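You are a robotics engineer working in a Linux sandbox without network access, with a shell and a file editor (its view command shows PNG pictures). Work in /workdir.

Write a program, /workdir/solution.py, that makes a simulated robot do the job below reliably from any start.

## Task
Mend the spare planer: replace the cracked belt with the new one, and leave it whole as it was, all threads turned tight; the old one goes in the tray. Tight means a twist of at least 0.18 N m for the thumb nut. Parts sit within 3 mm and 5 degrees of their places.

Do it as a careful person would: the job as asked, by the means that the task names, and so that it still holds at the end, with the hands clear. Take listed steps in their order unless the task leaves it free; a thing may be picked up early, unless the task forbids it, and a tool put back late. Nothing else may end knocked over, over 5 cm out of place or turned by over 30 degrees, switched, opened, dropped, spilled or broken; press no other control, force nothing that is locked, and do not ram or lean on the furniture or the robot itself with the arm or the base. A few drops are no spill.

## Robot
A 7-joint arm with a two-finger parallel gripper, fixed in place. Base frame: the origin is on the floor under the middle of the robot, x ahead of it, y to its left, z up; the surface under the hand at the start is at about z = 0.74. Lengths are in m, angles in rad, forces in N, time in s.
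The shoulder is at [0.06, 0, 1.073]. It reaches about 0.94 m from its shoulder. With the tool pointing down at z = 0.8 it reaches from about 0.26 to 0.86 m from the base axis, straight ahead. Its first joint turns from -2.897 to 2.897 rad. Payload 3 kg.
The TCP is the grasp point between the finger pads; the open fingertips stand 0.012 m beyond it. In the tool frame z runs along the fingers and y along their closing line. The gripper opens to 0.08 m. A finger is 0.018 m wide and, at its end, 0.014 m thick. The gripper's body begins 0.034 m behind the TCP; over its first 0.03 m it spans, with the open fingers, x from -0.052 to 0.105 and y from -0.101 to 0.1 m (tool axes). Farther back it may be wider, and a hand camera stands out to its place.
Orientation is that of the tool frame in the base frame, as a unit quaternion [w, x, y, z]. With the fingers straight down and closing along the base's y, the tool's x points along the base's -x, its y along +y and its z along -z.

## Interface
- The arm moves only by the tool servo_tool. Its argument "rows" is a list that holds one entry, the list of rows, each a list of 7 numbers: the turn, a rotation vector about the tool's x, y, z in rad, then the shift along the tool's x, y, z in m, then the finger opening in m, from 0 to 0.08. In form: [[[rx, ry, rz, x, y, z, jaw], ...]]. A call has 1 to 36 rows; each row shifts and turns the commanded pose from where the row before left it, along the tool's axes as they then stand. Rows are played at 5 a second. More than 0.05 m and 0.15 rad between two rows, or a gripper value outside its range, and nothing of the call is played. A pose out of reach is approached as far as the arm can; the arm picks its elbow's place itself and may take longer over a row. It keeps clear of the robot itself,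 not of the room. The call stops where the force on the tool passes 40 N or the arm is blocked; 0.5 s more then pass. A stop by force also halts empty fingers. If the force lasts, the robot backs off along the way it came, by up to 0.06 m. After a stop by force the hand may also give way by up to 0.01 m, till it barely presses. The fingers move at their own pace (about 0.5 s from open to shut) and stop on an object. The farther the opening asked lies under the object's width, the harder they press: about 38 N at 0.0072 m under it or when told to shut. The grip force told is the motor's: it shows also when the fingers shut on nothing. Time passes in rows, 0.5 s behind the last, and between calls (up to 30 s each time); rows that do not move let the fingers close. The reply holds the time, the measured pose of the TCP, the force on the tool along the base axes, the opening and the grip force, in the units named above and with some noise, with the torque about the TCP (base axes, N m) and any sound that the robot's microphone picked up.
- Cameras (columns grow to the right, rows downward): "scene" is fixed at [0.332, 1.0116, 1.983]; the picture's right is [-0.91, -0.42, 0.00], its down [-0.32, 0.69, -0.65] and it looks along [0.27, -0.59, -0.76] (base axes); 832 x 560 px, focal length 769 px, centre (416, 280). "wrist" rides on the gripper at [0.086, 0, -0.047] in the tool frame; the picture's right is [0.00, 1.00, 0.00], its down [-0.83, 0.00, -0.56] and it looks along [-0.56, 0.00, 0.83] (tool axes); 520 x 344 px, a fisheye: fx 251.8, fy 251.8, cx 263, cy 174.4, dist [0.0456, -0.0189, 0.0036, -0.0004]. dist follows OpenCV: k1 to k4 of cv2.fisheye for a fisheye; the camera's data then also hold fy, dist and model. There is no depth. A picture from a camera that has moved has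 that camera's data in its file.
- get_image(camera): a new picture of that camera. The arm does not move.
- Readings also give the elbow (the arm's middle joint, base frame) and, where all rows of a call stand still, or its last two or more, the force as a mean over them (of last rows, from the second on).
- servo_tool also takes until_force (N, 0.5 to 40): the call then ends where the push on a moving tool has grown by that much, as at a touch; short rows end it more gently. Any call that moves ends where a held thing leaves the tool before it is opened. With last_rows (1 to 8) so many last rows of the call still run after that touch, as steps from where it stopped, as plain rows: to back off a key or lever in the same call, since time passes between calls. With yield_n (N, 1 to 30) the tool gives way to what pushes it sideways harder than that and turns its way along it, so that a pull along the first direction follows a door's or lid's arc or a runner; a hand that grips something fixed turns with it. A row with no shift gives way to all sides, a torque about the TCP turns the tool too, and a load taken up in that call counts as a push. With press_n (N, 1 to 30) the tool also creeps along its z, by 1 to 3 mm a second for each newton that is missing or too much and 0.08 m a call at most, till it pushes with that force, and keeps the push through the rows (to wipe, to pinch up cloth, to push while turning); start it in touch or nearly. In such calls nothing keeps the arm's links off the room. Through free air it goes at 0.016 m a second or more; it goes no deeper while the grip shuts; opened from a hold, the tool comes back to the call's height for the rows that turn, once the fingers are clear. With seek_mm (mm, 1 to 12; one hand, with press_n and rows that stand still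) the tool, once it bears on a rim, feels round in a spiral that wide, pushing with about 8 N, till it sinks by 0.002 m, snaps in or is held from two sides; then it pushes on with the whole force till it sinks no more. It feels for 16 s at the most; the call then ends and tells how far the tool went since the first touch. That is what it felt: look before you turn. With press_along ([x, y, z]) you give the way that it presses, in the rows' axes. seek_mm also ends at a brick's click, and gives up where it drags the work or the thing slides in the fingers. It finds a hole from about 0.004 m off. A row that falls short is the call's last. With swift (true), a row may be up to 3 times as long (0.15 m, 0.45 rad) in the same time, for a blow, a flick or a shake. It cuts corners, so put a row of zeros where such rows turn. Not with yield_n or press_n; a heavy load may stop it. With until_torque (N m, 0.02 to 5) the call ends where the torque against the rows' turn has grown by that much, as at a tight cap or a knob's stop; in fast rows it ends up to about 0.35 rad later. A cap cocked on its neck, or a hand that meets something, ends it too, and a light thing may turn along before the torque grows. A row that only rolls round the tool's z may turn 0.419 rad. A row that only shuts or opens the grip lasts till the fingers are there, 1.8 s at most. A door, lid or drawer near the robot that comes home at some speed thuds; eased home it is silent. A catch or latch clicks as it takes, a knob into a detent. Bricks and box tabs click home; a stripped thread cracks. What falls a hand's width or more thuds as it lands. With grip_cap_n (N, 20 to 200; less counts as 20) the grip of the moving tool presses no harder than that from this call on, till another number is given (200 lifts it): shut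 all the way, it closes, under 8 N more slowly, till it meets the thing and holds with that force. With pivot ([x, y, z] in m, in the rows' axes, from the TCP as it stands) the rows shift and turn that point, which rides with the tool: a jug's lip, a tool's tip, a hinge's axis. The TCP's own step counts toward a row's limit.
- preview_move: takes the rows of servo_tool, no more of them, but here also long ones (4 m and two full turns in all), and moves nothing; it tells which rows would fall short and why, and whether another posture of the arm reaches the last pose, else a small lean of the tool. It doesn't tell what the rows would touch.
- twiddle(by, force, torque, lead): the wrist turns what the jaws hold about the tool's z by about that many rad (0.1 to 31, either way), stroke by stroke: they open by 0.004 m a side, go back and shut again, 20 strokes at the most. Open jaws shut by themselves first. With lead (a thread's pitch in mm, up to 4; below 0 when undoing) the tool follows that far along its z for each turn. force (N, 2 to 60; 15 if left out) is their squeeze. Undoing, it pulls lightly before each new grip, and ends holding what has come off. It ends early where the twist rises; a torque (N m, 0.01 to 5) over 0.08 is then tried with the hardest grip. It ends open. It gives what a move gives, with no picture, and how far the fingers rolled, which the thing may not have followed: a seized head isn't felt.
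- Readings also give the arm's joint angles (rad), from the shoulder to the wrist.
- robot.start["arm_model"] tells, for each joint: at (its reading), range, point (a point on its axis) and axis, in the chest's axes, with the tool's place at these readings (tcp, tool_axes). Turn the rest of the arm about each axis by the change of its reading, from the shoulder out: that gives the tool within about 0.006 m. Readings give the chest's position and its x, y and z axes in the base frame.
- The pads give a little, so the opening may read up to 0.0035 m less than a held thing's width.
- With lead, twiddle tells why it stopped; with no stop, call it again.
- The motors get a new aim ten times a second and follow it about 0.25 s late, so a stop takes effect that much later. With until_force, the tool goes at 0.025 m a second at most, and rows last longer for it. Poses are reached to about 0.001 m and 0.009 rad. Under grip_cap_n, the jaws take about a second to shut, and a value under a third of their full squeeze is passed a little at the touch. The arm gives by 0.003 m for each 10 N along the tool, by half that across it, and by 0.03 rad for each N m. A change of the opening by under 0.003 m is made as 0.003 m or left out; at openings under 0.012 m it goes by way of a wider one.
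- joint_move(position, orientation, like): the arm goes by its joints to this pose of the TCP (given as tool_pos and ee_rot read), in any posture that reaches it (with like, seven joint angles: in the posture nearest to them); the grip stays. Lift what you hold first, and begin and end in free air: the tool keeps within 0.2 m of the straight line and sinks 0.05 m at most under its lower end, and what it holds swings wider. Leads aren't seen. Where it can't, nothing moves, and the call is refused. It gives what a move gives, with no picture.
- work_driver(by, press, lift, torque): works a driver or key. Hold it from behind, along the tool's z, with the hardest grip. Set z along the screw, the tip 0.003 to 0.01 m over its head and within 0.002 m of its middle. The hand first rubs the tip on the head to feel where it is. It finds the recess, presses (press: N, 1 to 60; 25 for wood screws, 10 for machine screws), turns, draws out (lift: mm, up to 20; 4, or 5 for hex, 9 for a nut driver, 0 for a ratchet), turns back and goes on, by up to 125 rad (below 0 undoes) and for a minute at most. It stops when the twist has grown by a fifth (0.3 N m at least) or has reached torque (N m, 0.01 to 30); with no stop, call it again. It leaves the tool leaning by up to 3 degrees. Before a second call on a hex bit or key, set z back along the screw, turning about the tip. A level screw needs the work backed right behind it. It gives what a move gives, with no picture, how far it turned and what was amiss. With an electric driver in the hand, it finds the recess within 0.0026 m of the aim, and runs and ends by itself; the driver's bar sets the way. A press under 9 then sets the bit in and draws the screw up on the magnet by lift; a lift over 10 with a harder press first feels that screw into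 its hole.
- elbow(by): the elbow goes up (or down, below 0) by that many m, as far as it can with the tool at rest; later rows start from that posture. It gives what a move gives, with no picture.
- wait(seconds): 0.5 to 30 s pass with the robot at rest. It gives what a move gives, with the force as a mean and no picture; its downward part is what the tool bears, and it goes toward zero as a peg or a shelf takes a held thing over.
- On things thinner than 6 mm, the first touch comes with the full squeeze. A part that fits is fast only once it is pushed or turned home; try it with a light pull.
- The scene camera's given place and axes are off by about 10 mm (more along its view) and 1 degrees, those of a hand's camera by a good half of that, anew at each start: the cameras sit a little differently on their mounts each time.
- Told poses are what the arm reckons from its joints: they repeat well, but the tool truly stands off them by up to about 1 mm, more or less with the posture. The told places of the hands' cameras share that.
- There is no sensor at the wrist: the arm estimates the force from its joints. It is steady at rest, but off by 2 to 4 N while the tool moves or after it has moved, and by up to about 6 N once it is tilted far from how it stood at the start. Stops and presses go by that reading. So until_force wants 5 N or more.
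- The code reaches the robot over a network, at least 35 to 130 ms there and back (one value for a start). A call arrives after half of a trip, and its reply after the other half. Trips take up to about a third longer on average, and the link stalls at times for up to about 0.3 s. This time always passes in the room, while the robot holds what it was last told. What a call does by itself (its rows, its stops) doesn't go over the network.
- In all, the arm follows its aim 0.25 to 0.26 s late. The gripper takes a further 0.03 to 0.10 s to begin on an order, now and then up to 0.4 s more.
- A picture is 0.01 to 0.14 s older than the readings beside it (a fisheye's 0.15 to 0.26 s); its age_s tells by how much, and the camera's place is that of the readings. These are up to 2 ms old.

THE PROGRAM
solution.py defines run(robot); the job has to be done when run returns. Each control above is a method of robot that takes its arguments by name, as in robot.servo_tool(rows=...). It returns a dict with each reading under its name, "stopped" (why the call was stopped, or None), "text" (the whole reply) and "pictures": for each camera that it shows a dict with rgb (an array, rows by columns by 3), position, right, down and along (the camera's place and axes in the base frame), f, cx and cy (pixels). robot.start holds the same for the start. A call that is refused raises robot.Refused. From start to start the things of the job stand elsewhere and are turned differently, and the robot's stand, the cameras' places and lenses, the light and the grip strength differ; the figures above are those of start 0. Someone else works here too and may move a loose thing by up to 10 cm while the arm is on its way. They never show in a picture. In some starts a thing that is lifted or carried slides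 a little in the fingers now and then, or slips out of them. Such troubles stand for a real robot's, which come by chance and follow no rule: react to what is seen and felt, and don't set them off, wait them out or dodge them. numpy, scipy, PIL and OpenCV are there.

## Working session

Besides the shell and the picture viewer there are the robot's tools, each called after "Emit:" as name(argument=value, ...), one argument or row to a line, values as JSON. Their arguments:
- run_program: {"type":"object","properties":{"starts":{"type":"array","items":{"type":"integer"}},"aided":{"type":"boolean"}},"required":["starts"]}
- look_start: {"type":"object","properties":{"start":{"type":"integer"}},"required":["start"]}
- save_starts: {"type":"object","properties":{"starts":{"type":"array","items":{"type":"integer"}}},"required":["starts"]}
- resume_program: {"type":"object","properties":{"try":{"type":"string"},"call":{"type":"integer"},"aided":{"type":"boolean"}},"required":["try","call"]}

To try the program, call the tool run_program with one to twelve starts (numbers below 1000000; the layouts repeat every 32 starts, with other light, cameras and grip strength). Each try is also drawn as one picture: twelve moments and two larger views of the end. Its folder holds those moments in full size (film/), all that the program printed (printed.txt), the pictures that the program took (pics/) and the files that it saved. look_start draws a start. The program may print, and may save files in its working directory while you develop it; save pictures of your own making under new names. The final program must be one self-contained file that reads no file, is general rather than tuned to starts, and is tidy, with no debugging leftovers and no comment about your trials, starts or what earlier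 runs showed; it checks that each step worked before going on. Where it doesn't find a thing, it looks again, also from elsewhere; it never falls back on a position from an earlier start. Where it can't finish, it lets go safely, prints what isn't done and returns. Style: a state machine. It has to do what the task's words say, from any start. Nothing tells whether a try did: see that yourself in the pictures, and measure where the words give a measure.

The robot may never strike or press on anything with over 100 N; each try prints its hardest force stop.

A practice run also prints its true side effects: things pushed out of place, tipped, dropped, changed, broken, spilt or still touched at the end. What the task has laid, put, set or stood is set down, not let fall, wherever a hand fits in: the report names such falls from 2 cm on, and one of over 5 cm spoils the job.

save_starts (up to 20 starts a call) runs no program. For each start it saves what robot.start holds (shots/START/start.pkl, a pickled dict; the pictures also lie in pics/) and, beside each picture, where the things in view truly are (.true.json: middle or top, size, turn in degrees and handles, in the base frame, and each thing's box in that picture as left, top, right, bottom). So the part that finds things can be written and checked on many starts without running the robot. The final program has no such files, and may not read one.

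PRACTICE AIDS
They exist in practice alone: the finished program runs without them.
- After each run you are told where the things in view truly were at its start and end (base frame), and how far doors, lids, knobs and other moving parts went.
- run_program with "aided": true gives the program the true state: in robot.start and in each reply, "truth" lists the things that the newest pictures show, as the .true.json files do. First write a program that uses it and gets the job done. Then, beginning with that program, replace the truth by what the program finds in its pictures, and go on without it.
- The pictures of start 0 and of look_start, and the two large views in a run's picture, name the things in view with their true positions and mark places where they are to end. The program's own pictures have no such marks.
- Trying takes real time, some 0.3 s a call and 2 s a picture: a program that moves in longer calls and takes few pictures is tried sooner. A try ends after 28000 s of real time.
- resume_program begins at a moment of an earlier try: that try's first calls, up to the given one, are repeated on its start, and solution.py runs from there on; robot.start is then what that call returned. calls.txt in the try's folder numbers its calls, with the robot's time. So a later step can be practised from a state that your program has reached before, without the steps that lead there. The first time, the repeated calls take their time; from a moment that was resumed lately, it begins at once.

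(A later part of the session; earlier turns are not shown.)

```bash
cd /workdir && cat src/f_job.py
```

```text
# ------------------------------------------------------------------------------ the work at the bench

HOVER = 0.06            # the hand looks from this far over a hold

# Views of the drive: the tool's yaw against the pulleys' line, and its place over the cover's top.
CALIBRATION_VIEWS = [(-90, 0, 0.03, 0.17), (-180, -0.01, 0, 0.14), (0, 0, 0.02, 0.14), (75, 0, 0.02, 0.07),
                     (0, 0.02, 0, 0.05), (-90, -0.06, -0.02, 0.07), (-90, 0.06, 0, 0.07), (-180, -0.02, 0, 0.05)]
AROUND = np.array(grid(-0.3, 0.3, -0.3, 0.3, 0))
CHECK_VIEWS = [(-180, -0.02, 0, 0.06), (-90, 0, 0, 0.06), (0, 0.02, 0, 0.06)]

# Places in the cradle's frame (x away from the robot, y to its left) that the camera searches from.
LOOKOUTS = [(-0.03, 0.3), (-0.17, 0.0), (0.0, -0.3), (0.04, 0.0), (-0.2, 0.3), (-0.2, -0.3), (0.1, 0.22), (0.0, 0.5)]


class Bench:
    """What the robot knows of the work place, and its skills there."""

    def __init__(self, robot):
        self.robot, self.arm = robot, Arm(robot)
        self.nut, self.cover = nut(), cover()
        self.old_belt = belt('cracked belt', OLD_BELT_PATTERN, 0.25)
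        self.new_belt = belt('new belt', NEW_BELT_PATTERN, 0.4)
        self.parts = (self.nut, self.cover, self.old_belt, self.new_belt)
        self.nut.fitted = self.cover.fitted = self.old_belt.fitted = True
        self.held = None
        self.drive = self.tray = self.card = self.table_view = None

    # -- the room

    @property
    def cradle(self):
        return lifted(self.drive, TABLE_Z) @ frame(yaw=-DRIVE_SKEW)

    def seat(self, part):
        return shifted(self.drive, part.seat * Z)

    def fixtures(self):
        if self.drive is None:
            return []
        blocks = [Block(self.cradle, -0.057, 0.155, -0.184, 0.151, 0.755),      # board
                  Block(self.cradle, -0.055, 0.015, -0.18, 0.145, 0.825),       # walls
                  Block(self.cradle, 0.1, 0.15, -0.075, -0.025, 0.86),          # rest of the handle
                  Block(self.cradle, -0.04, 0.138, -0.165, 0.129, PLATE_Z),     # planer
                  Block(self.drive, -0.068, 0.062, -0.027, 0.027, PLATE_Z + NUT_SEAT),
                  Block(self.drive, -0.013, 0.013, -0.013, 0.013, PLATE_Z + 0.04)]
        if self.tray is not None:
            length, width, height = TRAY_SIZE
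            blocks.append(Block(self.tray, -length / 2, length / 2, -width / 2, width / 2, TABLE_Z + height))
        if self.card is not None:
            width, height = CARD_SIZE
            blocks.append(Block(self.card, 0, height, -width / 2, width / 2,
                                TABLE_Z + height * np.sin(CARD_LEAN), np.tan(CARD_LEAN)))
        return blocks

    def blocks(self):
        return self.fixtures() + [part.block() for part in self.parts
                                  if part.pose is not None and not (part.fitted or part.lost or part is self.held)]

    # -- moving

    def travel(self, goal):
        """Bring the hand to the goal over everything in the way; a load passes in front of the cradle."""
        stations, load = [self.arm.aim, goal], np.zeros((1, 3))
        if self.held is not None:
            load = place(self.held.grip, self.held.points)
            low, high = sorted(stations, key=lambda tool: tool[2, 3])
            (x, y, _), (_, far, _) = place(inverse(self.cradle), [high[:3, 3], low[:3, 3]])
            if x > -0.1 and abs(y) < 0.17 and abs(far) > 0.17:
                front = self.cradle[:3, :3] @ [-0.14 - x, 0.25 * (far - y), 0]
                stations.insert(1, lifted(shifted(high, front), low[2, 3]))
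        distance, angle = apart(self.arm.aim, goal)
        if distance < 0.015 and angle < 0.1:
            stop = self.arm.move(goal, 0.005)
        else:
            stop = self.arm.follow(way_over(self.blocks(), stations, self.arm.jaw, load))
        if stop:
            raise Trouble('the arm was stopped on its way: ' + stop)

    def choose(self, options, centre):
        """The best of the options (cost, tool frame, opening, anything) that the arm reaches with the hand clear.

        The fingers may go down into whatever lies under the centre.
        """
        blocks = self.blocks()
        beside = [block for block in blocks if block.height(centre[None], 0.0)[0] == TABLE_Z]
        rated = []
        for cost, tool, opening, detail in sorted(options, key=lambda option: option[0]):
            if len(rated) > 3 and cost > min(rated)[0]:
                break
            if reachable(tool):
                roll = abs(posture(tool)[3] - posture(self.arm.aim)[3])
                cost += (crowding(blocks, beside, tool, opening) + (0.03 if self.held is None else 0.12) * roll
                         + 0.5 * ramp(stretch(tool), FULL_STRETCH - 0.015, FULL_STRETCH))
                if np.isfinite(cost):
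                    rated.append((cost, len(rated), tool, detail))
        for _, _, tool, detail in sorted(rated)[:6]:
            if self.arm.can_reach(tool):
                return tool, detail
        raise Trouble('there is no way for the hand to get there')

    # -- looking

    def look_at(self, point, height, turn=0.0):
        """A view of a point from about this height over it."""
        yaw = azimuth(point) + turn
        tool = drawn_in(pointing(point + height * Z - 0.2 * height * heading(yaw), yaw))
        room = headroom(self.blocks(), np.vstack([body_points(tool), finger_points(tool, self.arm.jaw)]), 0.03)
        self.travel(drawn_in(shifted(tool, max(0.0, 0.02 - room) * Z)))
        return self.arm.look()

    def views_of_drive(self, stations):
        views = []
        for yaw, x, y, z in stations:
            self.travel(drawn_in(self.drive @ pointing([x, y, NUT_SEAT + z], np.radians(yaw))))
            views.append(self.arm.look())
        return views

    def find_planer(self):
        """Find the closed drive, beginning where the scene camera shows the planer's colour."""
        places = [point for _, point in housing_places(View(self.robot.start['pictures']['scene']))]
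        places += [SHOULDER + 0.7 * heading(angle) for angle in np.radians([0, 30, -30, 60, -60, 90, -90])]
        for point in places:
            point = np.r_[point[:2], PLATE_Z]
            for _ in range(2):
                view = self.look_at(point, 0.23)
                view.gains = self.arm.gains = colour_gains([view], lifted(frame(point), TABLE_Z)[:3, 3] + AROUND)
                pose, backed = find_drive(view, point)
                if backed < 0.45:
                    break
                if np.linalg.norm(pose[:2, 3] - point[:2]) < 0.04 and backed > 0.65:
                    self.drive = lifted(pose, PLATE_Z)
                    return
                point = np.r_[pose[:2, 3], PLATE_Z]
        raise Trouble('the planer is not to be seen')

    def calibrate_camera(self):
        """Learn how the hand camera sits on its mount from views round the closed drive."""
        views = self.views_of_drive(CALIBRATION_VIEWS)
        self.arm.gains = colour_gains(views, place(self.cradle, grid(-0.26, -0.14, -0.16, 0.16, 0)))
        for view in views:
            view.gains, view.maps = self.arm.gains, {}
        drive, mount = calibrate_on_drive(views, self.drive)
        if np.median([support([view], CLOSED_DRIVE, drive) for view in views]) < 0.5:
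            raise Trouble('the views of the drive do not agree')
        self.drive, self.arm.mount = drive, mount

    def find_card(self, view):
        sightings = CARD_PATTERN.search(view, place(self.cradle, [0.19, 0.34, 0]), TABLE_Z, 0.2,
                                        yaw_of(self.cradle), count=6)
        if sightings and sightings[0][2] > 0.5:
            self.card = sightings[0][1]

    def find_tray(self):
        spots = [(0.0, -0.3), (-0.12, -0.35), (0.1, -0.4), (-0.03, 0.3)]
        points = [place(self.cradle, [*spot, 0]) for spot in spots]
        for point in points if self.tray is None else [self.tray[:3, 3]] + points:
            view = self.look_at(point, 0.25)
            sightings = TRAY_PATTERN.search(view, point, TABLE_Z, 0.2, yaw_of(self.cradle))
            if sightings and sightings[0][2] > 0.35:
                self.tray = sightings[0][1]
                return
        raise Trouble('the tray is not to be seen')

    def review_drive(self, views):
        """Bring the drive's pose up to date."""
        shape = OPEN_DRIVE if not self.cover.fitted else CLOSED_DRIVE if self.nut.fitted else COVER
        pose, backed = fit(views, shape, self.drive)
        if backed < 0.35:
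            raise Trouble('the drive is not where it was')
        self.drive = pose

    def sight(self, view, part, centre, radius):
        """The pose in which the view shows a loose part, or None."""
        fixtures, sightings = self.fixtures(), []
        for level in (TABLE_Z, PLATE_Z + 0.01):
            for merit, pose, backed in part.pattern.search(view, centre, level, radius):
                under = ground(fixtures, pose[None, :3, 3])[0]
                if backed > part.credible and abs(under - level) < 0.035:
                    sightings.append((merit, len(sightings), pose))
        return max(sightings)[2] if sightings else None

    def locate(self, part):
        """Search for a loose part: where it was last, then from all round the cradle."""
        points = [place(self.cradle, [*spot, 0]) for spot in LOOKOUTS]
        if part.pose is not None:
            last = lifted(part.pose, TABLE_Z)[:3, 3]
            points = [last] + sorted(points, key=lambda point: np.linalg.norm(point - last))
        part.lost, part.fitted = True, False
        for point in points:
            pose = self.sight(self.look_at(point, 0.22), part, point, 0.25)
            if pose is not None and np.linalg.norm(pose[:2, 3] - point[:2]) > 0.12:
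                pose = self.sight(self.look_at(pose[:3, 3], 0.15), part, pose[:3, 3], 0.05)
            if pose is not None:
                part.pose, part.lost = pose, False
                return
        raise Trouble(f'the {part.name} is not to be seen')

    def review(self, part):
        """Look at a part from where the hand is; search for it if it is gone."""
        view = self.arm.look()
        if part.fitted:
            self.review_drive([view])
            part.pose = self.seat(part)
            return
        pose, backed = fit([view], part.shape, part.pose, FLAT, (12, 8, 5, 3, 2, 2))
        if backed > part.credible:
            part.pose = pose
        else:
            self.locate(part)

    def inspect(self, part):
        """See how the held part lies in the fingers, where it can slide and swivel."""
        view = self.arm.look()
        mask = 'lens' if part is self.nut else 'clear'
        spread = (0, 0, 0.01, 0, 0.15, 0) if part is self.nut else (0.01, 0, 0.01, 0, 0.15, 0.05)
        fits = [fit([view], part.shape, view.tool @ twist(nudge) @ part.grip, spread, (14, 10, 6, 4, 3, 2, 2),
                    mask, view.tool)
                for nudge in [np.zeros(6)] + [sign * np.eye(6)[k] * spread[k] for sign in (-0.8, 0.8) for k in (0, 2, 4)]]
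        pose, backed = max(fits, key=lambda found: found[1])
        pose, backed = fits[0] if fits[0][1] > backed - 0.1 else (pose, backed)
        if backed > part.credible:
            part.grip = inverse(view.tool) @ pose
        return view

    def is_seated(self, part):
        """Whether views from three sides show the part in its place on the drive."""
        views = self.views_of_drive(CHECK_VIEWS)
        part.pose, backed = fit(views, part.shape, self.seat(part), LEVEL if part is self.nut else LOOSE,
                                (12, 8, 5, 3, 2, 2))
        step = untwist(inverse(self.seat(part)) @ part.pose)
        part.lost = backed < part.credible
        part.fitted = (not part.lost and np.hypot(*step[:2]) < 0.003 and abs(step[2]) < 0.002
                       and (part is self.nut or np.linalg.norm(step[3:]) < 0.05))
        if part.fitted:
            self.review_drive(views)
        return part.fitted

    # -- handling

    def come_over(self, part):
        """Hover over the best hold of the part until it lies as expected; gives the hold."""
        if part.fitted:
            part.pose = self.seat(part)
        elif part.pose is None or part.lost:
            self.locate(part)
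        for _ in range(5):
            holds = [hold for hold in part.holds if (hold.cost < 0.5 or not part.fitted)
                     and (not hold.hook or part.pose[2, 3] < TABLE_Z + 0.002)]
            tool, hold = self.choose([(hold.cost, part.pose @ hold.tool, hold.opening, hold) for hold in holds],
                                     part.pose[:3, 3])
            hover = drawn_in(shifted(tool, HOVER * Z))
            self.arm.jaw = hold.opening
            self.travel(hover)
            self.review(part)
            distance, angle = apart(tool, part.pose @ hold.tool)
            if distance < 0.006 and angle < 0.06 and apart(hover, self.arm.aim)[0] < 0.005:
                return hold
        raise Trouble(f'the {part.name} does not stay where it is seen')

    def go_round(self, part, hold):
        """Lower the open fingers round the part."""
        tool = part.pose @ hold.tool
        self.arm.move(shifted(tool, 0.028 * Z), 0.01)
        if self.arm.feel_down(tool, 8) > 0.003:
            raise Trouble(f'the fingers came down on something at the {part.name}')

    def shut_on(self, part, hold):
        self.arm.grip(0.0, grip_cap_n=part.squeeze)
        if not part.width[0] < self.arm.opening < part.width[1]:
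            self.arm.grip(hold.opening)
            raise Trouble(f'the fingers have not got the {part.name}')
        self.held, part.grip, part.fitted = part, inverse(hold.tool), False
        self.arm.least_opening = part.width[0]

    def slide(self, part, hold):
        """Draw a hooked belt along the table into the open, toward the robot."""
        part.lost = True
        blocks, start = self.blocks(), self.arm.aim
        x, y, _ = place(inverse(self.cradle), part.pose[:3, 3])
        ways = []
        for aside in np.arange(-0.12, 0.13, 0.03):
            shift = self.cradle[:3, :3] @ [min(-0.17 - x, -0.03), aside, 0]
            way = between(start, shifted(start, shift), 0.01, 0.1)
            cramped = np.mean([min(crowding(blocks, blocks, tool, hold.opening), 99) for tool in way])
            ways.append((cramped + 3 * abs(abs(y + aside) - 0.29) + abs(aside), len(ways), way, shift))
        _, _, way, shift = min(ways)
        self.arm.follow(way, until_force=12)
        part.pose = shifted(part.pose, self.arm.pose[:3, 3] - start[:3, 3])
        self.arm.move(shifted(self.arm.aim, -0.006 * unit(shift)))
        self.arm.rise(HOVER)

    def unscrew(self, hold):
        """Turn the nut off its stud; where the wrist does not tell that it is off, a light pull does."""
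        loose = shifted(self.seat(self.nut), THREAD * Z) @ hold.tool
        for _ in range(7):
            stop, _ = self.arm.twiddle(by=-31, force=20, torque=0.8, lead=-1)
            if 'come off' not in stop:
                if self.arm.pose[2, 3] < loose[2, 3] + 0.002:
                    continue
                self.arm.move(frame(loose[:3, 3], turn=self.arm.aim[:3, :3]), 0.003)
            self.shut_on(self.nut, hold)
            if not self.arm.move(shifted(self.arm.aim, 0.012 * Z), 0.003, until_force=12):
                return
            self.arm.grip(hold.opening)
            self.held = None
            self.arm.move(frame(loose[:3, 3] - 0.001 * Z, turn=self.arm.aim[:3, :3]), 0.003)
        raise Trouble('the thumb nut does not come off')

    def take(self, part):
        for _ in range(4):
            hold = self.come_over(part)
            self.go_round(part, hold)
            if hold.hook:
                self.slide(part, hold)
                continue
            if part is self.nut and part.fitted:
                self.unscrew(hold)
            else:
                self.shut_on(part, hold)
            self.arm.rise(0.02, 0.004)
            self.arm.rise(0.015)
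            return
        raise Trouble(f'the {part.name} does not come into the open')

    def clings(self, part, gap):
        """Whether the part has gone along with one of the pads, which have opened by the gap."""
        view = self.arm.look()
        fits = [fit([view], part.shape, view.tool @ frame(side * gap * Y) @ part.grip, (0.003,) * 3 + (0.03,) * 3,
                    (5, 3, 2, 2), about=view.tool) for side in (0, -1, 1)]
        pose, backed = max(fits, key=lambda found: found[1])
        between_pads = place(pose @ inverse(part.grip), np.zeros(3))
        return backed > part.credible and abs(place(inverse(view.tool), between_pads)[1]) > 0.6 * gap

    def let_go(self):
        """Open the fingers and rise; a part that clings to a pad is gripped and let go anew."""
        part, self.held = self.held, None
        part.pose, gap = self.arm.pose @ part.grip, (part.opening - self.arm.opening) / 2
        self.arm.grip(part.opening)
        for _ in range(3):
            if not self.clings(part, gap):
                break
            self.arm.grip(0.0, grip_cap_n=20)
            self.arm.grip(part.opening)
        self.arm.rise(0.02, 0.005)
        self.arm.rise(HOVER - 0.02)

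    def lay_options(self, part, targets, leans):
        """Tool frames that lay the held part at the targets (cost, pose), level or leaning outward."""
        options = []
        for cost, target in targets:
            level = target @ inverse(part.grip)
            axis = np.cross(heading(azimuth(level[:3, 3])), Z)
            for lean in np.radians(leans):
                tool = frame(level[:3, 3], turn=Rotation.from_rotvec(lean * axis).as_matrix() @ level[:3, :3])
                points = np.vstack([place(tool @ part.grip, part.points), finger_points(tool, part.opening)])
                options.append((cost + 8 * abs(lean), resting(tool, points, target[2, 3]), part.opening, target))
        return options

    def lay_down(self, part, targets, leans):
        """Set the held part down at the best of the targets and let go of it."""
        centre = np.mean([target[:3, 3] for _, target in targets], axis=0)
        tool, target = self.choose(self.lay_options(part, targets, leans), centre)
        self.travel(drawn_in(shifted(tool, 0.05 * Z)))
        self.inspect(part)
        targets = [(cost + 5 * apart(target, other)[0] + apart(target, other)[1], other) for cost, other in targets]
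        tool, target = self.choose(self.lay_options(part, targets, leans), centre)
        self.travel(drawn_in(shifted(tool, 0.05 * Z)))
        self.arm.move(shifted(tool, 0.03 * Z), 0.01)
        if self.arm.feel_down(shifted(tool, -0.001 * Z), 6) > 0.012:
            raise Trouble(f'something is in the way of the {part.name}')
        self.let_go()
        part.pose = frame([*part.pose[:2, 3], target[2, 3]], yaw_of(part.pose))
        self.review(part)

    def park(self, part):
        """Lay the held part on bare table in front of the cradle."""
        wish = np.array([-0.165, -0.13 if part is self.cover else 0.0 if part is self.nut else 0.1])
        blocks, targets = self.blocks(), []
        for x in (-0.145, -0.165, -0.19):
            for y in np.arange(-0.25, 0.26, 0.04):
                for yaw in np.radians(range(0, 360, 30)):
                    target = self.cradle @ frame([x, y, 0], yaw)
                    points = place(target, part.points)
                    if ground(blocks, points, 0.035).max() > TABLE_Z:
                        continue
                    around = place(target, 1.3 * part.points * [1, 1, 0])[None]
                    bare = self.table_view.read(self.table_view.map('table'), self.table_view.project(around)).mean()
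                    askew = 0.0 if part is self.nut else abs(np.sin(yaw))
                    targets.append((5 * np.linalg.norm([x, y] - wish) + 3 * (1 - bare) + 0.5 * askew, target))
        if not targets:
            raise Trouble('there is no free place on the table')
        self.lay_down(part, sorted(targets, key=lambda target: target[0])[:120], (0, -12, 12))

    def in_tray(self, points):
        """How far the points keep inside the tray's walls."""
        inside = place(inverse(self.tray), points)[:, :2]
        return (np.array(TRAY_SIZE[:2]) / 2 - 0.003 - np.abs(inside)).min()

    def scrap(self, part):
        """Lay the held part in the tray."""
        points = np.vstack([part.points, finger_points(inverse(part.grip), part.opening)])
        targets = []
        for x in np.arange(-0.03, 0.031, 0.01):
            for y in np.arange(-0.03, 0.031, 0.01):
                for yaw in np.radians(range(0, 360, 15)):
                    target = lifted(self.tray, TRAY_FLOOR_Z) @ frame([x, y, 0], yaw)
                    gap = self.in_tray(place(target, points))
                    if gap > 0.006:
                        targets.append((0.012 / gap, target))
        self.lay_down(part, targets, (0, 5, 10, 15))

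    def put_on(self, part, fall):
        """Bring the held part down onto the drive from `fall` over its seat; gives the height that is left."""
        def goal():
            turn = yaw_of(self.cradle) - yaw_of(self.drive @ inverse(part.grip) @ DOWN) if part is self.nut else 0.0
            return self.seat(part) @ frame(yaw=turn) @ inverse(part.grip)

        self.travel(shifted(goal(), (fall + 0.02) * Z))
        self.inspect(part)
        if not self.is_held_well(part):
            raise Trouble(f'the {part.name} has moved in the fingers')
        tool = goal()
        self.arm.move(shifted(tool, fall * Z), 0.005)
        left = self.arm.feel_down(shifted(tool, -0.0005 * Z), 6, 0.002)
        for radius in (3, 5):
            if left > (0.0085 if part is self.nut and radius > 3 else 0.002):
                self.arm.feel_round(radius)
                left = self.arm.pose[2, 3] - tool[2, 3]
        return left

    def is_held_well(self, part):
        """Whether the part lies so in the hand that it can be put on the drive."""
        tool = inverse(part.grip)
        x, y, z = tool[:3, 3]
        if part is self.new_belt:
            placed = abs(x - PINCH_AT) < 0.0025 and 0.0125 < z < 0.019
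        else:
            placed = abs(x) < 0.012 and -0.002 < z - part.holds[0].tool[2, 3] < (0.012 if part is self.cover else 0.005)
        return placed and tilt_of(tool @ DOWN) < np.radians(4)


# ------------------------------------------------------------------------------ the job

class State(Enum):
    SURVEY = 'find the planer, the tray and the new belt'
    UNSCREW_NUT = 'take off the thumb nut'
    PARK_NUT = 'lay the thumb nut aside'
    LIFT_COVER = 'take off the belt cover'
    PARK_COVER = 'lay the belt cover aside'
    PULL_OLD_BELT = 'take off the cracked belt'
    SCRAP_OLD_BELT = 'lay the cracked belt in the tray'
    TAKE_NEW_BELT = 'take the new belt'
    FIT_NEW_BELT = 'put the new belt on the pulleys'
    TAKE_COVER = 'take the belt cover'
    FIT_COVER = 'put the belt cover back'
    TAKE_NUT = 'take the thumb nut'
    START_NUT = 'put the thumb nut on its stud'
    TIGHTEN_NUT = 'turn the thumb nut tight'
    DONE = 'done'


# Where the job goes on after trouble in a state that begins with a part in the hand.
FALL_BACK = {State.PARK_NUT: State.UNSCREW_NUT, State.PARK_COVER: State.LIFT_COVER,
             State.SCRAP_OLD_BELT: State.PULL_OLD_BELT, State.FIT_NEW_BELT: State.TAKE_NEW_BELT,
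             State.FIT_COVER: State.TAKE_COVER, State.START_NUT: State.TAKE_NUT, State.TIGHTEN_NUT: State.TAKE_NUT}
MOST_VISITS = 7
TIGHT = 0.35            # N m asked of the wrist, whose reading is rough


class Job(Bench):
    """The state machine.  Each state has a method of its name that gives the next state."""

    def run(self):
        state, visits = State.SURVEY, Counter()
        while state is not State.DONE and visits[state] < MOST_VISITS:
            visits[state] += 1
            try:
                state = getattr(self, state.name.lower())()
            except (Trouble, self.robot.Refused) as trouble:
                print(f'Trouble in "{state.value}": {trouble}')
                self.free_hand(isinstance(trouble, Slipped))
                state = FALL_BACK.get(state, state)
        self.withdraw()
        steps = list(State)
        undone = [step.value for step in steps[steps.index(state):-1]]
        print('Not done: ' + '; '.join(undone) if undone else 'The planer has its new belt.')

    def free_hand(self, slipped):
        """After trouble: get clear, and lay down what is still held."""
        for _ in range(3):
            try:
                if slipped and self.held is not None:
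                    self.held.pose, self.held.lost = self.arm.pose @ self.held.grip, True
                    self.held = None
                self.arm.rise(0.04)
                if self.held is not None:
                    self.park(self.held)
                return
            except (Trouble, self.robot.Refused) as trouble:
                slipped = isinstance(trouble, Slipped)

    def withdraw(self):
        """End with an empty hand, well over the work."""
        try:
            if self.held is not None:
                self.arm.feel_down(lifted(self.arm.aim, TABLE_Z), 6)
                self.let_go()
            self.arm.move(drawn_in(lifted(self.arm.aim, max(self.arm.aim[2, 3], PLATE_Z + 0.2))))
        except (Trouble, self.robot.Refused) as trouble:
            print(f'Trouble in getting clear: {trouble}')

    def is_aside(self, part):
        """Whether a part that has been off the drive lies on the table, out of the way."""
        if part.lost:
            self.locate(part)
        return not part.fitted and part.pose[2, 3] < TABLE_Z + 0.002

    def survey(self):
        self.drive = None
        self.find_planer()
        self.calibrate_camera()
        self.find_card(self.look_at(place(self.cradle, [0.0, 0.3, 0]), 0.28))
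        self.locate(self.new_belt)
        self.table_view = self.look_at(place(self.cradle, [-0.17, 0.0, 0]), 0.3)
        self.find_tray()
        return State.UNSCREW_NUT

    def unscrew_nut(self):
        if self.is_aside(self.nut):
            return State.LIFT_COVER
        self.take(self.nut)
        return State.PARK_NUT

    def park_nut(self):
        self.park(self.nut)
        return State.LIFT_COVER if self.is_aside(self.nut) else State.UNSCREW_NUT

    def lift_cover(self):
        if self.is_aside(self.cover):
            return State.PULL_OLD_BELT
        self.take(self.cover)
        return State.PARK_COVER

    def park_cover(self):
        self.park(self.cover)
        return State.PULL_OLD_BELT if self.is_aside(self.cover) else State.LIFT_COVER

    def is_scrapped(self):
        part = self.old_belt
        if part.lost:
            self.locate(part)
        return not part.fitted and self.in_tray(place(part.pose, part.points)) > -0.003

    def pull_old_belt(self):
        if self.is_scrapped():
            return State.TAKE_NEW_BELT
        self.take(self.old_belt)
        return State.SCRAP_OLD_BELT

    def scrap_old_belt(self):
        self.find_tray()
        self.scrap(self.old_belt)
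        return State.TAKE_NEW_BELT if self.is_scrapped() else State.PULL_OLD_BELT

    def take_for_fitting(self, part):
        """Take a part; if only an awkward hold reaches it, lay it in the open and take it anew."""
        for _ in range(3):
            self.take(part)
            if self.is_held_well(part):
                return
            self.park(part)
        raise Trouble(f'the {part.name} cannot be held well')

    def take_new_belt(self):
        self.take_for_fitting(self.new_belt)
        return State.FIT_NEW_BELT

    def fit_new_belt(self):
        if self.put_on(self.new_belt, 0.02) > 0.007:
            raise Trouble('the new belt does not go over the pulleys')
        self.let_go()
        return State.TAKE_COVER if self.is_seated(self.new_belt) else State.TAKE_NEW_BELT

    def take_cover(self):
        self.take_for_fitting(self.cover)
        return State.FIT_COVER

    def fit_cover(self):
        if self.put_on(self.cover, 0.028) > 0.006:
            raise Trouble('the belt cover does not go over the drive')
        self.let_go()
        return State.TAKE_NUT if self.is_seated(self.cover) else State.TAKE_COVER

    def take_nut(self):
        self.take_for_fitting(self.nut)
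        return State.START_NUT

    def start_nut(self):
        if self.put_on(self.nut, 0.018) > 0.0085:
            raise Trouble('the thumb nut does not find its stud')
        self.held, self.arm.least_opening, self.nut.fitted = None, None, True
        return State.TIGHTEN_NUT

    def turn_nut(self, by, torque):
        """Turn the nut on, with the fingertips clear of the cover; gives whether the twist rose to the torque."""
        lowest = PLATE_Z + NUT_SEAT + 0.0145
        if self.arm.pose[2, 3] < lowest:
            self.arm.move(lifted(self.arm.aim, lowest + 0.001))
        return 'torque asked' in self.arm.twiddle(by=by, force=30, torque=torque, lead=1)[0]

    def tighten_nut(self):
        tight = any(self.turn_nut(31, torque) for torque in (TIGHT,) * 4 + (0.85 * TIGHT,) * 2)
        self.turn_nut(0.5, TIGHT)
        self.arm.grip(self.nut.opening)
        self.arm.rise(HOVER)
        if not self.is_seated(self.nut) or not tight:
            raise Trouble('the thumb nut is not tight')
        return State.DONE


def run(robot):
    Job(robot).run()
```

```bash
cd /workdir && cat dev/n_find.py dev/t_vol.py dev/drops.py dev/common.py dev/z_debug.py dev/z_drop.py dev/z_data.py dev/sub.py lg.sh sv.py; ls runs
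```

```text
class Volume:
    """How much each cell of a box looks like a material, in several views at once."""

    def __init__(self, views, material, low, high, cell):
        self.low, self.cell = low, cell
        self.points = np.stack(np.meshgrid(*[np.arange(a, b, cell) for a, b in zip(low, high)], indexing='ij'), -1)
        rows = self.points.reshape(len(self.points), -1, 3)
        likes = np.sort([view.read(view.map(material) * view.map('clear'), view.project(rows)) for view in views], 0)
        self.values = np.pad((MIX[0] * likes[0] + MIX[1] * likes[1] + MIX[2] * likes[2]).reshape(self.points.shape[:3]), 1, mode='edge')

    def at(self, points):
        cells = np.clip(((points - self.low) / self.cell + 1.5).astype(np.int32), 0, np.array(self.values.shape) - 1)
        return self.values[cells[..., 0], cells[..., 1], cells[..., 2]]

    def score(self, body, turns, places):
        figure, ground = (np.einsum('nij,kj->nki', turns, points, optimize=True) + places[:, None] for points in body)
        sunk = ramp(self.low[2] - figure[..., 2].min(1), 0.002, 0.01)
        return self.at(figure).mean(1) - self.at(ground).mean(1) - sunk

    def poses(self, body, count):
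        random = np.random.default_rng(0)
        values = self.values[1:-1, 1:-1, 1:-1]
        stands_out = np.maximum(values - ndimage.uniform_filter(values, (SZ[0], SZ[0], 1)), 0).ravel().astype(float) ** 2 + 1e-9
        tries = 30000
        seeds = self.points.reshape(-1, 3)[random.choice(len(stands_out), tries, p=stands_out / stands_out.sum())]
        tilts = random.normal(size=(tries, 3)) * [1, 1, 0] * random.choice([0.02, 0.3, 1.0], (tries, 1))
        turns = (Rotation.from_rotvec(tilts) * Rotation.from_rotvec(random.uniform(-np.pi, np.pi, (tries, 1)) * Z)).as_matrix()
        places = seeds - np.einsum('nij,nj->ni', turns, random.choice(body[0], tries))
        scores = self.score(body, turns, places)
        for keep, step in ((400, 0.006), (300, 0.005), (200, 0.004), (150, 0.003), (100, 0.003), (80, 0.002), (60, 0.002), (60, 0.001)):
            best = np.argsort(-scores)[:keep]
            noise = random.normal(size=(keep, 40, 6)) * step
            noise[:, 0] = 0
            spins = Rotation.from_rotvec((noise[..., 3:] * [50, 20, 20]).reshape(-1, 3)).as_matrix().reshape(keep, 40, 3, 3)
            turns, places = turns[best, None] @ spins, places[best, None] + noise[..., :3]
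            scores = self.score(body, turns.reshape(-1, 3, 3), places.reshape(-1, 3)).reshape(keep, 40)
            pick = np.arange(keep), scores.argmax(1)
            turns, places, scores = turns[pick], places[pick], scores[pick]
        found = []
        for k in np.argsort(-scores):
            pose = frame(places[k], turn=turns[k])
            if len(found) < count and all(np.linalg.norm(places[k] - other[:3, 3]) > 0.008 or abs(turns[k][:, 2] @ other[:3, 2]) < 0.95 for _, other in found):
                found.append((scores[k], pose))
        return found

def at_heights(outline, *heights):
    return np.vstack([outline[0] + z * Z for z in heights])
BELT_BODY=(at_heights(oval(.019,.012),-.003,.003),np.vstack([oval(.028,.016)[0],oval(.010,.016)[0]]))
BODY={'belt':BELT_BODY,'cracked belt':BELT_BODY,'belt cover':(at_heights(oval(.021,.016),-.008,.008),at_heights(oval(.034,.012),0)),
 'thumb nut':(at_heights(circle(.008,.008),-.002,.005),at_heights(circle(.019,.01),.002))}
MAT={'belt':'yellow','cracked belt':'dark','belt cover':'black','thumb nut':'brass'}
from scipy import ndimage
MIX=[.5,.5,0]; SZ=[15]
__name__='x'; exec(open('dev/drops.py').read()); exec(open('dev/n_find.py').read())
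MIX[:]=eval(sys.argv[1])
for c in sorted(cases(),key=lambda c:c['name']):
    if len(sys.argv)>2 and c['name'] not in sys.argv[2].split(','): continue
    vs=[lv(c['run'],n) for n in c['views']]; t=[v.truth[c['name']] for v in vs if c['name'] in v.truth][0]; ce=np.array(t['centre'])
    p=ce+[.02,-.03,0]; t0=time.time()
    V=Volume(vs,MAT[c['name']],np.r_[p[:2]-.16,TABLE_Z],np.r_[p[:2]+.16,.97],.003); t1=time.time()
    F=V.poses(BODY[c['name']],4)
    print(c['run'][9:],c['name'],'tilt',t['tilt'],f'{t1-t0:.1f}+{time.time()-t1:.1f}s',[(round(s,2),round(np.linalg.norm(P[:3,3]-ce)*1e3),round(np.degrees(tilt_of(P)))) for s,P in F])
exec(open('dev/common.py').read())
import re
def cases(pat='runs/021_*'):
    out=[]
    for d in sorted(glob.glob(pat)):
        for l in open(d+'/log.txt'):
            m=re.match(r'LANDED (.*) \[(.*)\] tilt (\d+) views (\d+) (\d+)',l)
            if m:
                run=d[5:]; a,b=int(m[4]),int(m[5])
                out.append(dict(run=run,name=m[1],at=np.array(m[2].split(),float),tilt=int(m[3]),first=[n for n in views_of(run) if n<=a][-1],views=[n for n in views_of(run) if a<n<=b]))
    return out
if __name__=='__main__':
    ims=[]
    for c in cases():
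        if c['name'] not in sys.argv[1].split(','): continue
        sc=float(sys.argv[2])
        for n in c['views']:
            v=lv(c['run'],n); w=lv(c['run'],c['views'][0])
            t=v.truth.get(c['name']) or w.truth.get(c['name'])
            a=crop(plain(v,sc),v,np.array(t['centre']),130,sc).copy(); cv2.putText(a,f"{c['run'][9:]}/{n} t{c['tilt']}",(4,16),0,.55,(0,255,255),1); ims.append(a)
    cv2.imwrite('v/a.png',mont(ims,6))
import pickle,glob,sys,time,json
exec(''.join(open(f).read() for f in sorted(glob.glob('src/*.py'))))
sys.path.insert(0,'.'); from mont import mont
np.set_printoptions(legacy='1.25',suppress=True,linewidth=200)
src=open('dev/t_cal.py').read(); exec(src[src.index('def ld('):src.index('if __name__')])
def err(T,c,yaw,off=0.0):
    return ((place(T,[off,0,0])-c)[:2]*1e3).round(1).tolist(),round(np.degrees(wrap(yaw_of(T)-yaw)),1)
def lv(run,n):
    d,mount,tool,opening,T=pickle.load(open(f'runs/{run}/view_{n:04d}.pkl','rb')); d=dict(d); d['rgb']=cv2.imdecode(d['rgb'],1)
    v=View(d,mount,1.0,tool,opening); v.truth=T
    if run not in GAINS: GAINS[run]=gains_of(run)
    v.gains=GAINS[run]; return v
GAINS={}
def load_state(run):
    f=sorted(glob.glob(f'runs/{run}/state_*.pkl')); return pickle.load(open(f[min(1,len(f)-1)],'rb'))
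def gains_of(run):
    GAINS[run]=1.0; s=load_state(run)
    if s['drive'] is None or run=='022_start30':
        v=lv(run,3); return colour_gains([v],np.r_[v.truth['belt cover']['centre'][:2],TABLE_Z]+AROUND)
    C=lifted(s['drive'],TABLE_Z)@frame(yaw=-DRIVE_SKEW)
    return colour_gains([lv(run,n) for n in views_of(run) if n<34],place(C,grid(-.26,-.14,-.16,.16,0)))
def views_of(run): return [int(f[-8:-4]) for f in sorted(glob.glob(f'runs/{run}/view_*.pkl'))]
HALF={'belt':.006,'cracked belt':.006,'belt cover':.0125,'thumb nut':.0075}
def tp(v,name):
    t=v.truth[name]; return frame(np.array(t['centre'])-HALF[name]*Z,np.radians(t['yaw'])+np.pi)@frame([0 if name=='thumb nut' else .003,0,0])
def plain(v,scale=1,tag=''):
    a=cv2.resize((255*(np.clip(v.rgb,0,255)/255)**.7).astype(np.uint8)[...,::-1],None,fx=scale,fy=scale,interpolation=cv2.INTER_CUBIC); cv2.putText(a,str(tag),(4,16),0,.55,(0,255,255),1); return a
def crop(a,v,point,half,scale):
    c=((v.project(point)+.5)*scale).astype(int); b=cv2.copyMakeBorder(a,half,half,half,half,0); c=np.clip(c,0,[a.shape[1],a.shape[0]]); return b[c[1]:c[1]+2*half,c[0]:c[0]+2*half]


# ======== dev only
import pickle, time, traceback
np.set_printoptions(legacy='1.25', suppress=True, linewidth=250)
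_log = None
def log(*a):
    global _log
    if _log is None: _log = open('log.txt', 'w')
    print(*a, file=_log, flush=True)
def _f(T): return f"[{T[0,3]*1e3:.1f} {T[1,3]*1e3:.1f} {T[2,3]*1e3:.1f} yaw {np.degrees(yaw_of(T)):.1f} tilt {np.degrees(tilt_of(T)):.1f}]" if T is not None else None
def _t(T):
    p = posture(T); return f"[{p[0]*1e3:.1f} {p[1]*1e3:.1f} {p[2]*1e3:.1f} yaw {np.degrees(p[3]):.1f} lean {np.degrees(p[4:]).round(1)}]"
class Spy:
    def __init__(s, r): s.r = r; s.start = r.start; s.Refused = r.Refused; s.n = 0; s.truth = {}
    def __getattr__(s, name):
        def call(**k):
            rep = getattr(s.r, name)(**k); s.n += 1
            if 'truth' in rep:
                s.truth = {t['name']: t for t in rep['truth']}
            if name == 'get_image':
                log(f'  #{s.n} pic', [(n, t['centre'], t.get('yaw'), t.get('tilt')) for n, t in s.truth.items() if n in ('belt', 'cracked belt', 'belt cover', 'thumb nut')] or '')
            elif name == 'preview_move':
                if 'short' in rep['text']: log(f'  #{s.n} preview', rep['text'][:200])
            else:
                extra = [l[:170] for l in rep['text'].split('\n') if not l.startswith(('elbow', 'chest', 'time_s', 'tool_pos', 'ee_rot', 'force', 'mean f', 'ft_t', 'opening', 'finger_f', 'joint'))]
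                opt = {a: b for a, b in k.items() if a != 'rows'}
                if name != 'wait' or extra: log(f"  #{s.n} {name[:5]} {len(k['rows'][0]) if 'rows' in k else ''} {opt or ''} t={rep['time_s']} p={rep['tool_pos']} F={rep['force']} w={rep['opening']}", *extra)
            return rep
        return call
def _wrap(cls, name, show):
    old = getattr(cls, name)
    def new(self, *a, **k):
        try: r = old(self, *a, **k)
        except Trouble as e:
            log(f'! {name}: {e}'); raise
        log(f'> {name}', show(self, r, *a)); return r
    setattr(cls, name, new)
_fit = fit
_last = [0]
def fit(*a, **k):
    r = _fit(*a, **k); _last[0] = round(r[1], 2); return r
_wrap(Bench, 'find_planer', lambda s, r: _f(s.drive))
_wrap(Bench, 'calibrate_camera', lambda s, r: (_f(s.drive), (untwist(s.arm.mount) * [1e3, 1e3, 1e3, 57.3, 57.3, 57.3]).round(1)))
_wrap(Bench, 'find_card', lambda s, r, v: _f(s.card))
_wrap(Bench, 'find_tray', lambda s, r: _f(s.tray))
_wrap(Bench, 'review_drive', lambda s, r, v: (_f(s.drive), _last[0]))
_wrap(Bench, 'locate', lambda s, r, p: (p.name, _f(p.pose)))
_wrap(Bench, 'review', lambda s, r, p: (p.name, _f(p.pose), _last[0]))
_wrap(Bench, 'inspect', lambda s, r, p: (p.name, 'tool on part', _t(inverse(p.grip)), 'part', _f(s.arm.pose @ p.grip), round(support([r], p.shape, r.tool @ p.grip, 'lens' if p is s.nut else 'clear'), 2)))
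_wrap(Bench, 'is_seated', lambda s, r, p: (p.name, r, _f(p.pose), _f(s.seat(p))))
_wrap(Bench, 'choose', lambda s, r, *a: (_t(r[0]), round(stretch(r[0]), 3), getattr(r[1], 'cost', '')))
_wrap(Bench, 'clings', lambda s, r, p, g: (p.name, r))
_wrap(Bench, 'put_on', lambda s, r, p, f: (p.name, round(r * 1e3, 1)))
def _state(name):
    old = getattr(Job, name)
    def new(self):
        log(f'=== {name} (call {self.robot.n}, cpu {time.process_time():.0f})')
        pickle.dump(self.snapshot(), open(f'state_{self.robot.n:04d}_{name}.pkl', 'wb'))
        return old(self)
    setattr(Job, name, new)
def _snap(s):
    return dict(drive=s.drive, tray=s.tray, card=s.card, mount=s.arm.mount, parts=[(p.pose, p.lost, p.fitted, p.grip) for p in s.parts], held=None if s.held is None else s.parts.index(s.held), jaw=s.arm.jaw)
Job.snapshot = _snap
for _s in list(State)[:-1]: _state(_s.name.lower())
_look = Arm.look
def _keep(self):
    self.settle(self.robot.wait(seconds=0.5))
    picture = self.robot.get_image(camera='wrist')['pictures']['wrist']
    d = dict(picture); d['rgb'] = cv2.imencode('.png', np.asarray(picture['rgb'], np.uint8))[1]
    pickle.dump((d, self.mount, self.pose, self.opening, self.robot.truth), open(f'view_{self.robot.n:04d}.pkl', 'wb'))
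    return View(picture, self.mount, self.gains, self.pose, self.opening)
Arm.look = _keep
def run(robot):
    try: Job(Spy(robot)).run()
    except Exception:
        log(traceback.format_exc()); raise


# ======== dev: drop parts and collect pictures
import random
_rng = random.Random()
_follow = Arm.follow
_job = []
def _dropping(self, way, **options):
    job = _job[0]
    if job.held is not None and job.armed and len(way) > 7 and not options:
        job.armed = False
        k = _rng.randrange(0, min(len(way) - 1, 33))
        if _rng.random() < .5: k = _rng.randrange(0, 7) if way[0][2, 3] > way[-1][2, 3] else max(0, len(way) - _rng.randrange(2, 9))
        while k > 33:
            _follow(self, way[:20]); way = way[20:]; k -= 20
        rows = self.rows(way[:k + 2])
        for r in rows[k:]: r[6] = min(.08, self.opening + .008)
        self.least_opening = None; self.jaw = rows[-1][6]
        rep = self.robot.servo_tool(rows=[rows]); self.aim = way[k + 1]; self.settle(rep)
        log('DROP', job.held.name, k, len(way), 'at', (place(inverse(job.cradle), (way[k] @ job.held.grip)[:3, 3]) * 1e3).round())
        raise Slipped('dropped')
    return _follow(self, way, **options)
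Arm.follow = _dropping
_init = Job.__init__
def _new(self, robot):
    _init(self, robot); self.armed = False; _job.append(self)
Job.__init__ = _new
def collect(self, part, act):
    self.armed = True
    try: act(); log('NOT DROPPED'); return
    except Slipped: pass
    part.pose, part.lost, self.held = self.arm.pose @ part.grip, True, None
    self.arm.jaw = 0.08; self.arm.rise(0.04)
    name = 'belt' if part is self.new_belt else part.name
    self.look_at(lifted(part.pose, TABLE_Z)[:3, 3], 0.26)
    if name not in self.robot.truth: self.robot.get_image(camera='scene')
    if name not in self.robot.truth: log('LANDED', name, 'unseen'); return
    t = self.robot.truth[name]; c = np.array(t['centre']); first = self.robot.n
    for ahead, left in ((-0.05, 0.08), (-0.05, -0.08), (0.04, 0)):
        yaw = azimuth(c)
        tool = drawn_in(pointing(c + 0.16 * Z + frame(yaw=yaw)[:3, :3] @ [ahead, left, 0], yaw))
        room = headroom(self.blocks(), np.vstack([body_points(tool), finger_points(tool, self.arm.jaw)]), 0.03)
        self.travel(drawn_in(shifted(tool, max(0.0, 0.04 - room) * Z))); self.arm.look()
    log('LANDED', name, (place(inverse(self.cradle), c) * 1e3).round(), 'tilt', t['tilt'], 'views', first, self.robot.n)
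def run(robot):
    j = Job(Spy(robot))
    try:
        j.survey(); j.unscrew_nut()
        collect(j, j.nut, lambda: j.park(j.nut))
        j.take(j.cover); collect(j, j.cover, lambda: j.park(j.cover))
        j.take(j.old_belt); collect(j, j.old_belt, lambda: j.scrap(j.old_belt))
        j.take_for_fitting(j.new_belt); collect(j, j.new_belt, lambda: j.put_on(j.new_belt, .02))
    except Exception:
        log(traceback.format_exc())
def sub(f,a,b,n=1):
    s=open(f).read(); assert s.count(a)>=1,(f,a); open(f,'w').write(s.replace(a,b) if n==0 else s.replace(a,b,n))
def between_(f,a,b,new):
    s=open(f).read(); i=s.index(a); j=s.index(b,i) if b else len(s); open(f,'w').write(s[:i]+new+s[j:])
#!/bin/bash
# lg.sh run : high-level log
grep -E '^(=|>|!|Trace|  File|[A-Za-z]*Error)|stopped|preview|sound|heard' runs/$1/log.txt | cut -c1-${2:-200}
# sv.py run cols scale n... : montage of logged views
exec(open('dev/common.py').read())
run=sys.argv[1]; al=views_of(run); ns=[]
for a in sys.argv[4:]:
    if '-' in a: lo,hi=map(int,a.split('-')); ns+=[n for n in al if lo<=n<=hi]
    else: ns.append(int(a))
cv2.imwrite('v/a.png',mont([plain(lv(run,n),float(sys.argv[3]),n) for n in ns],int(sys.argv[2])))
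002_start1
004_start0
005_start0
006_start0
007_start0
008_start0
009_start0
009_start12
009_start2
009_start21
009_start28
009_start29
009_start31
009_start9
010_start0
011_start0
012_start0
013_start0
014_start0
014_start28
015_start0
016_start0
017_start0
018_start0
019_start0
020_start1
020_start2
020_start3
020_start4
020_start5
020_start6
021_start10
021_start11
021_start13
021_start14
021_start15
021_start16
021_start17
021_start7
021_start8
021_start9
022_start15
022_start17
022_start18
022_start19
022_start20
022_start22
022_start23
022_start24
022_start25
022_start26
022_start27
022_start30
023_start30
024_start30
025_start15
```

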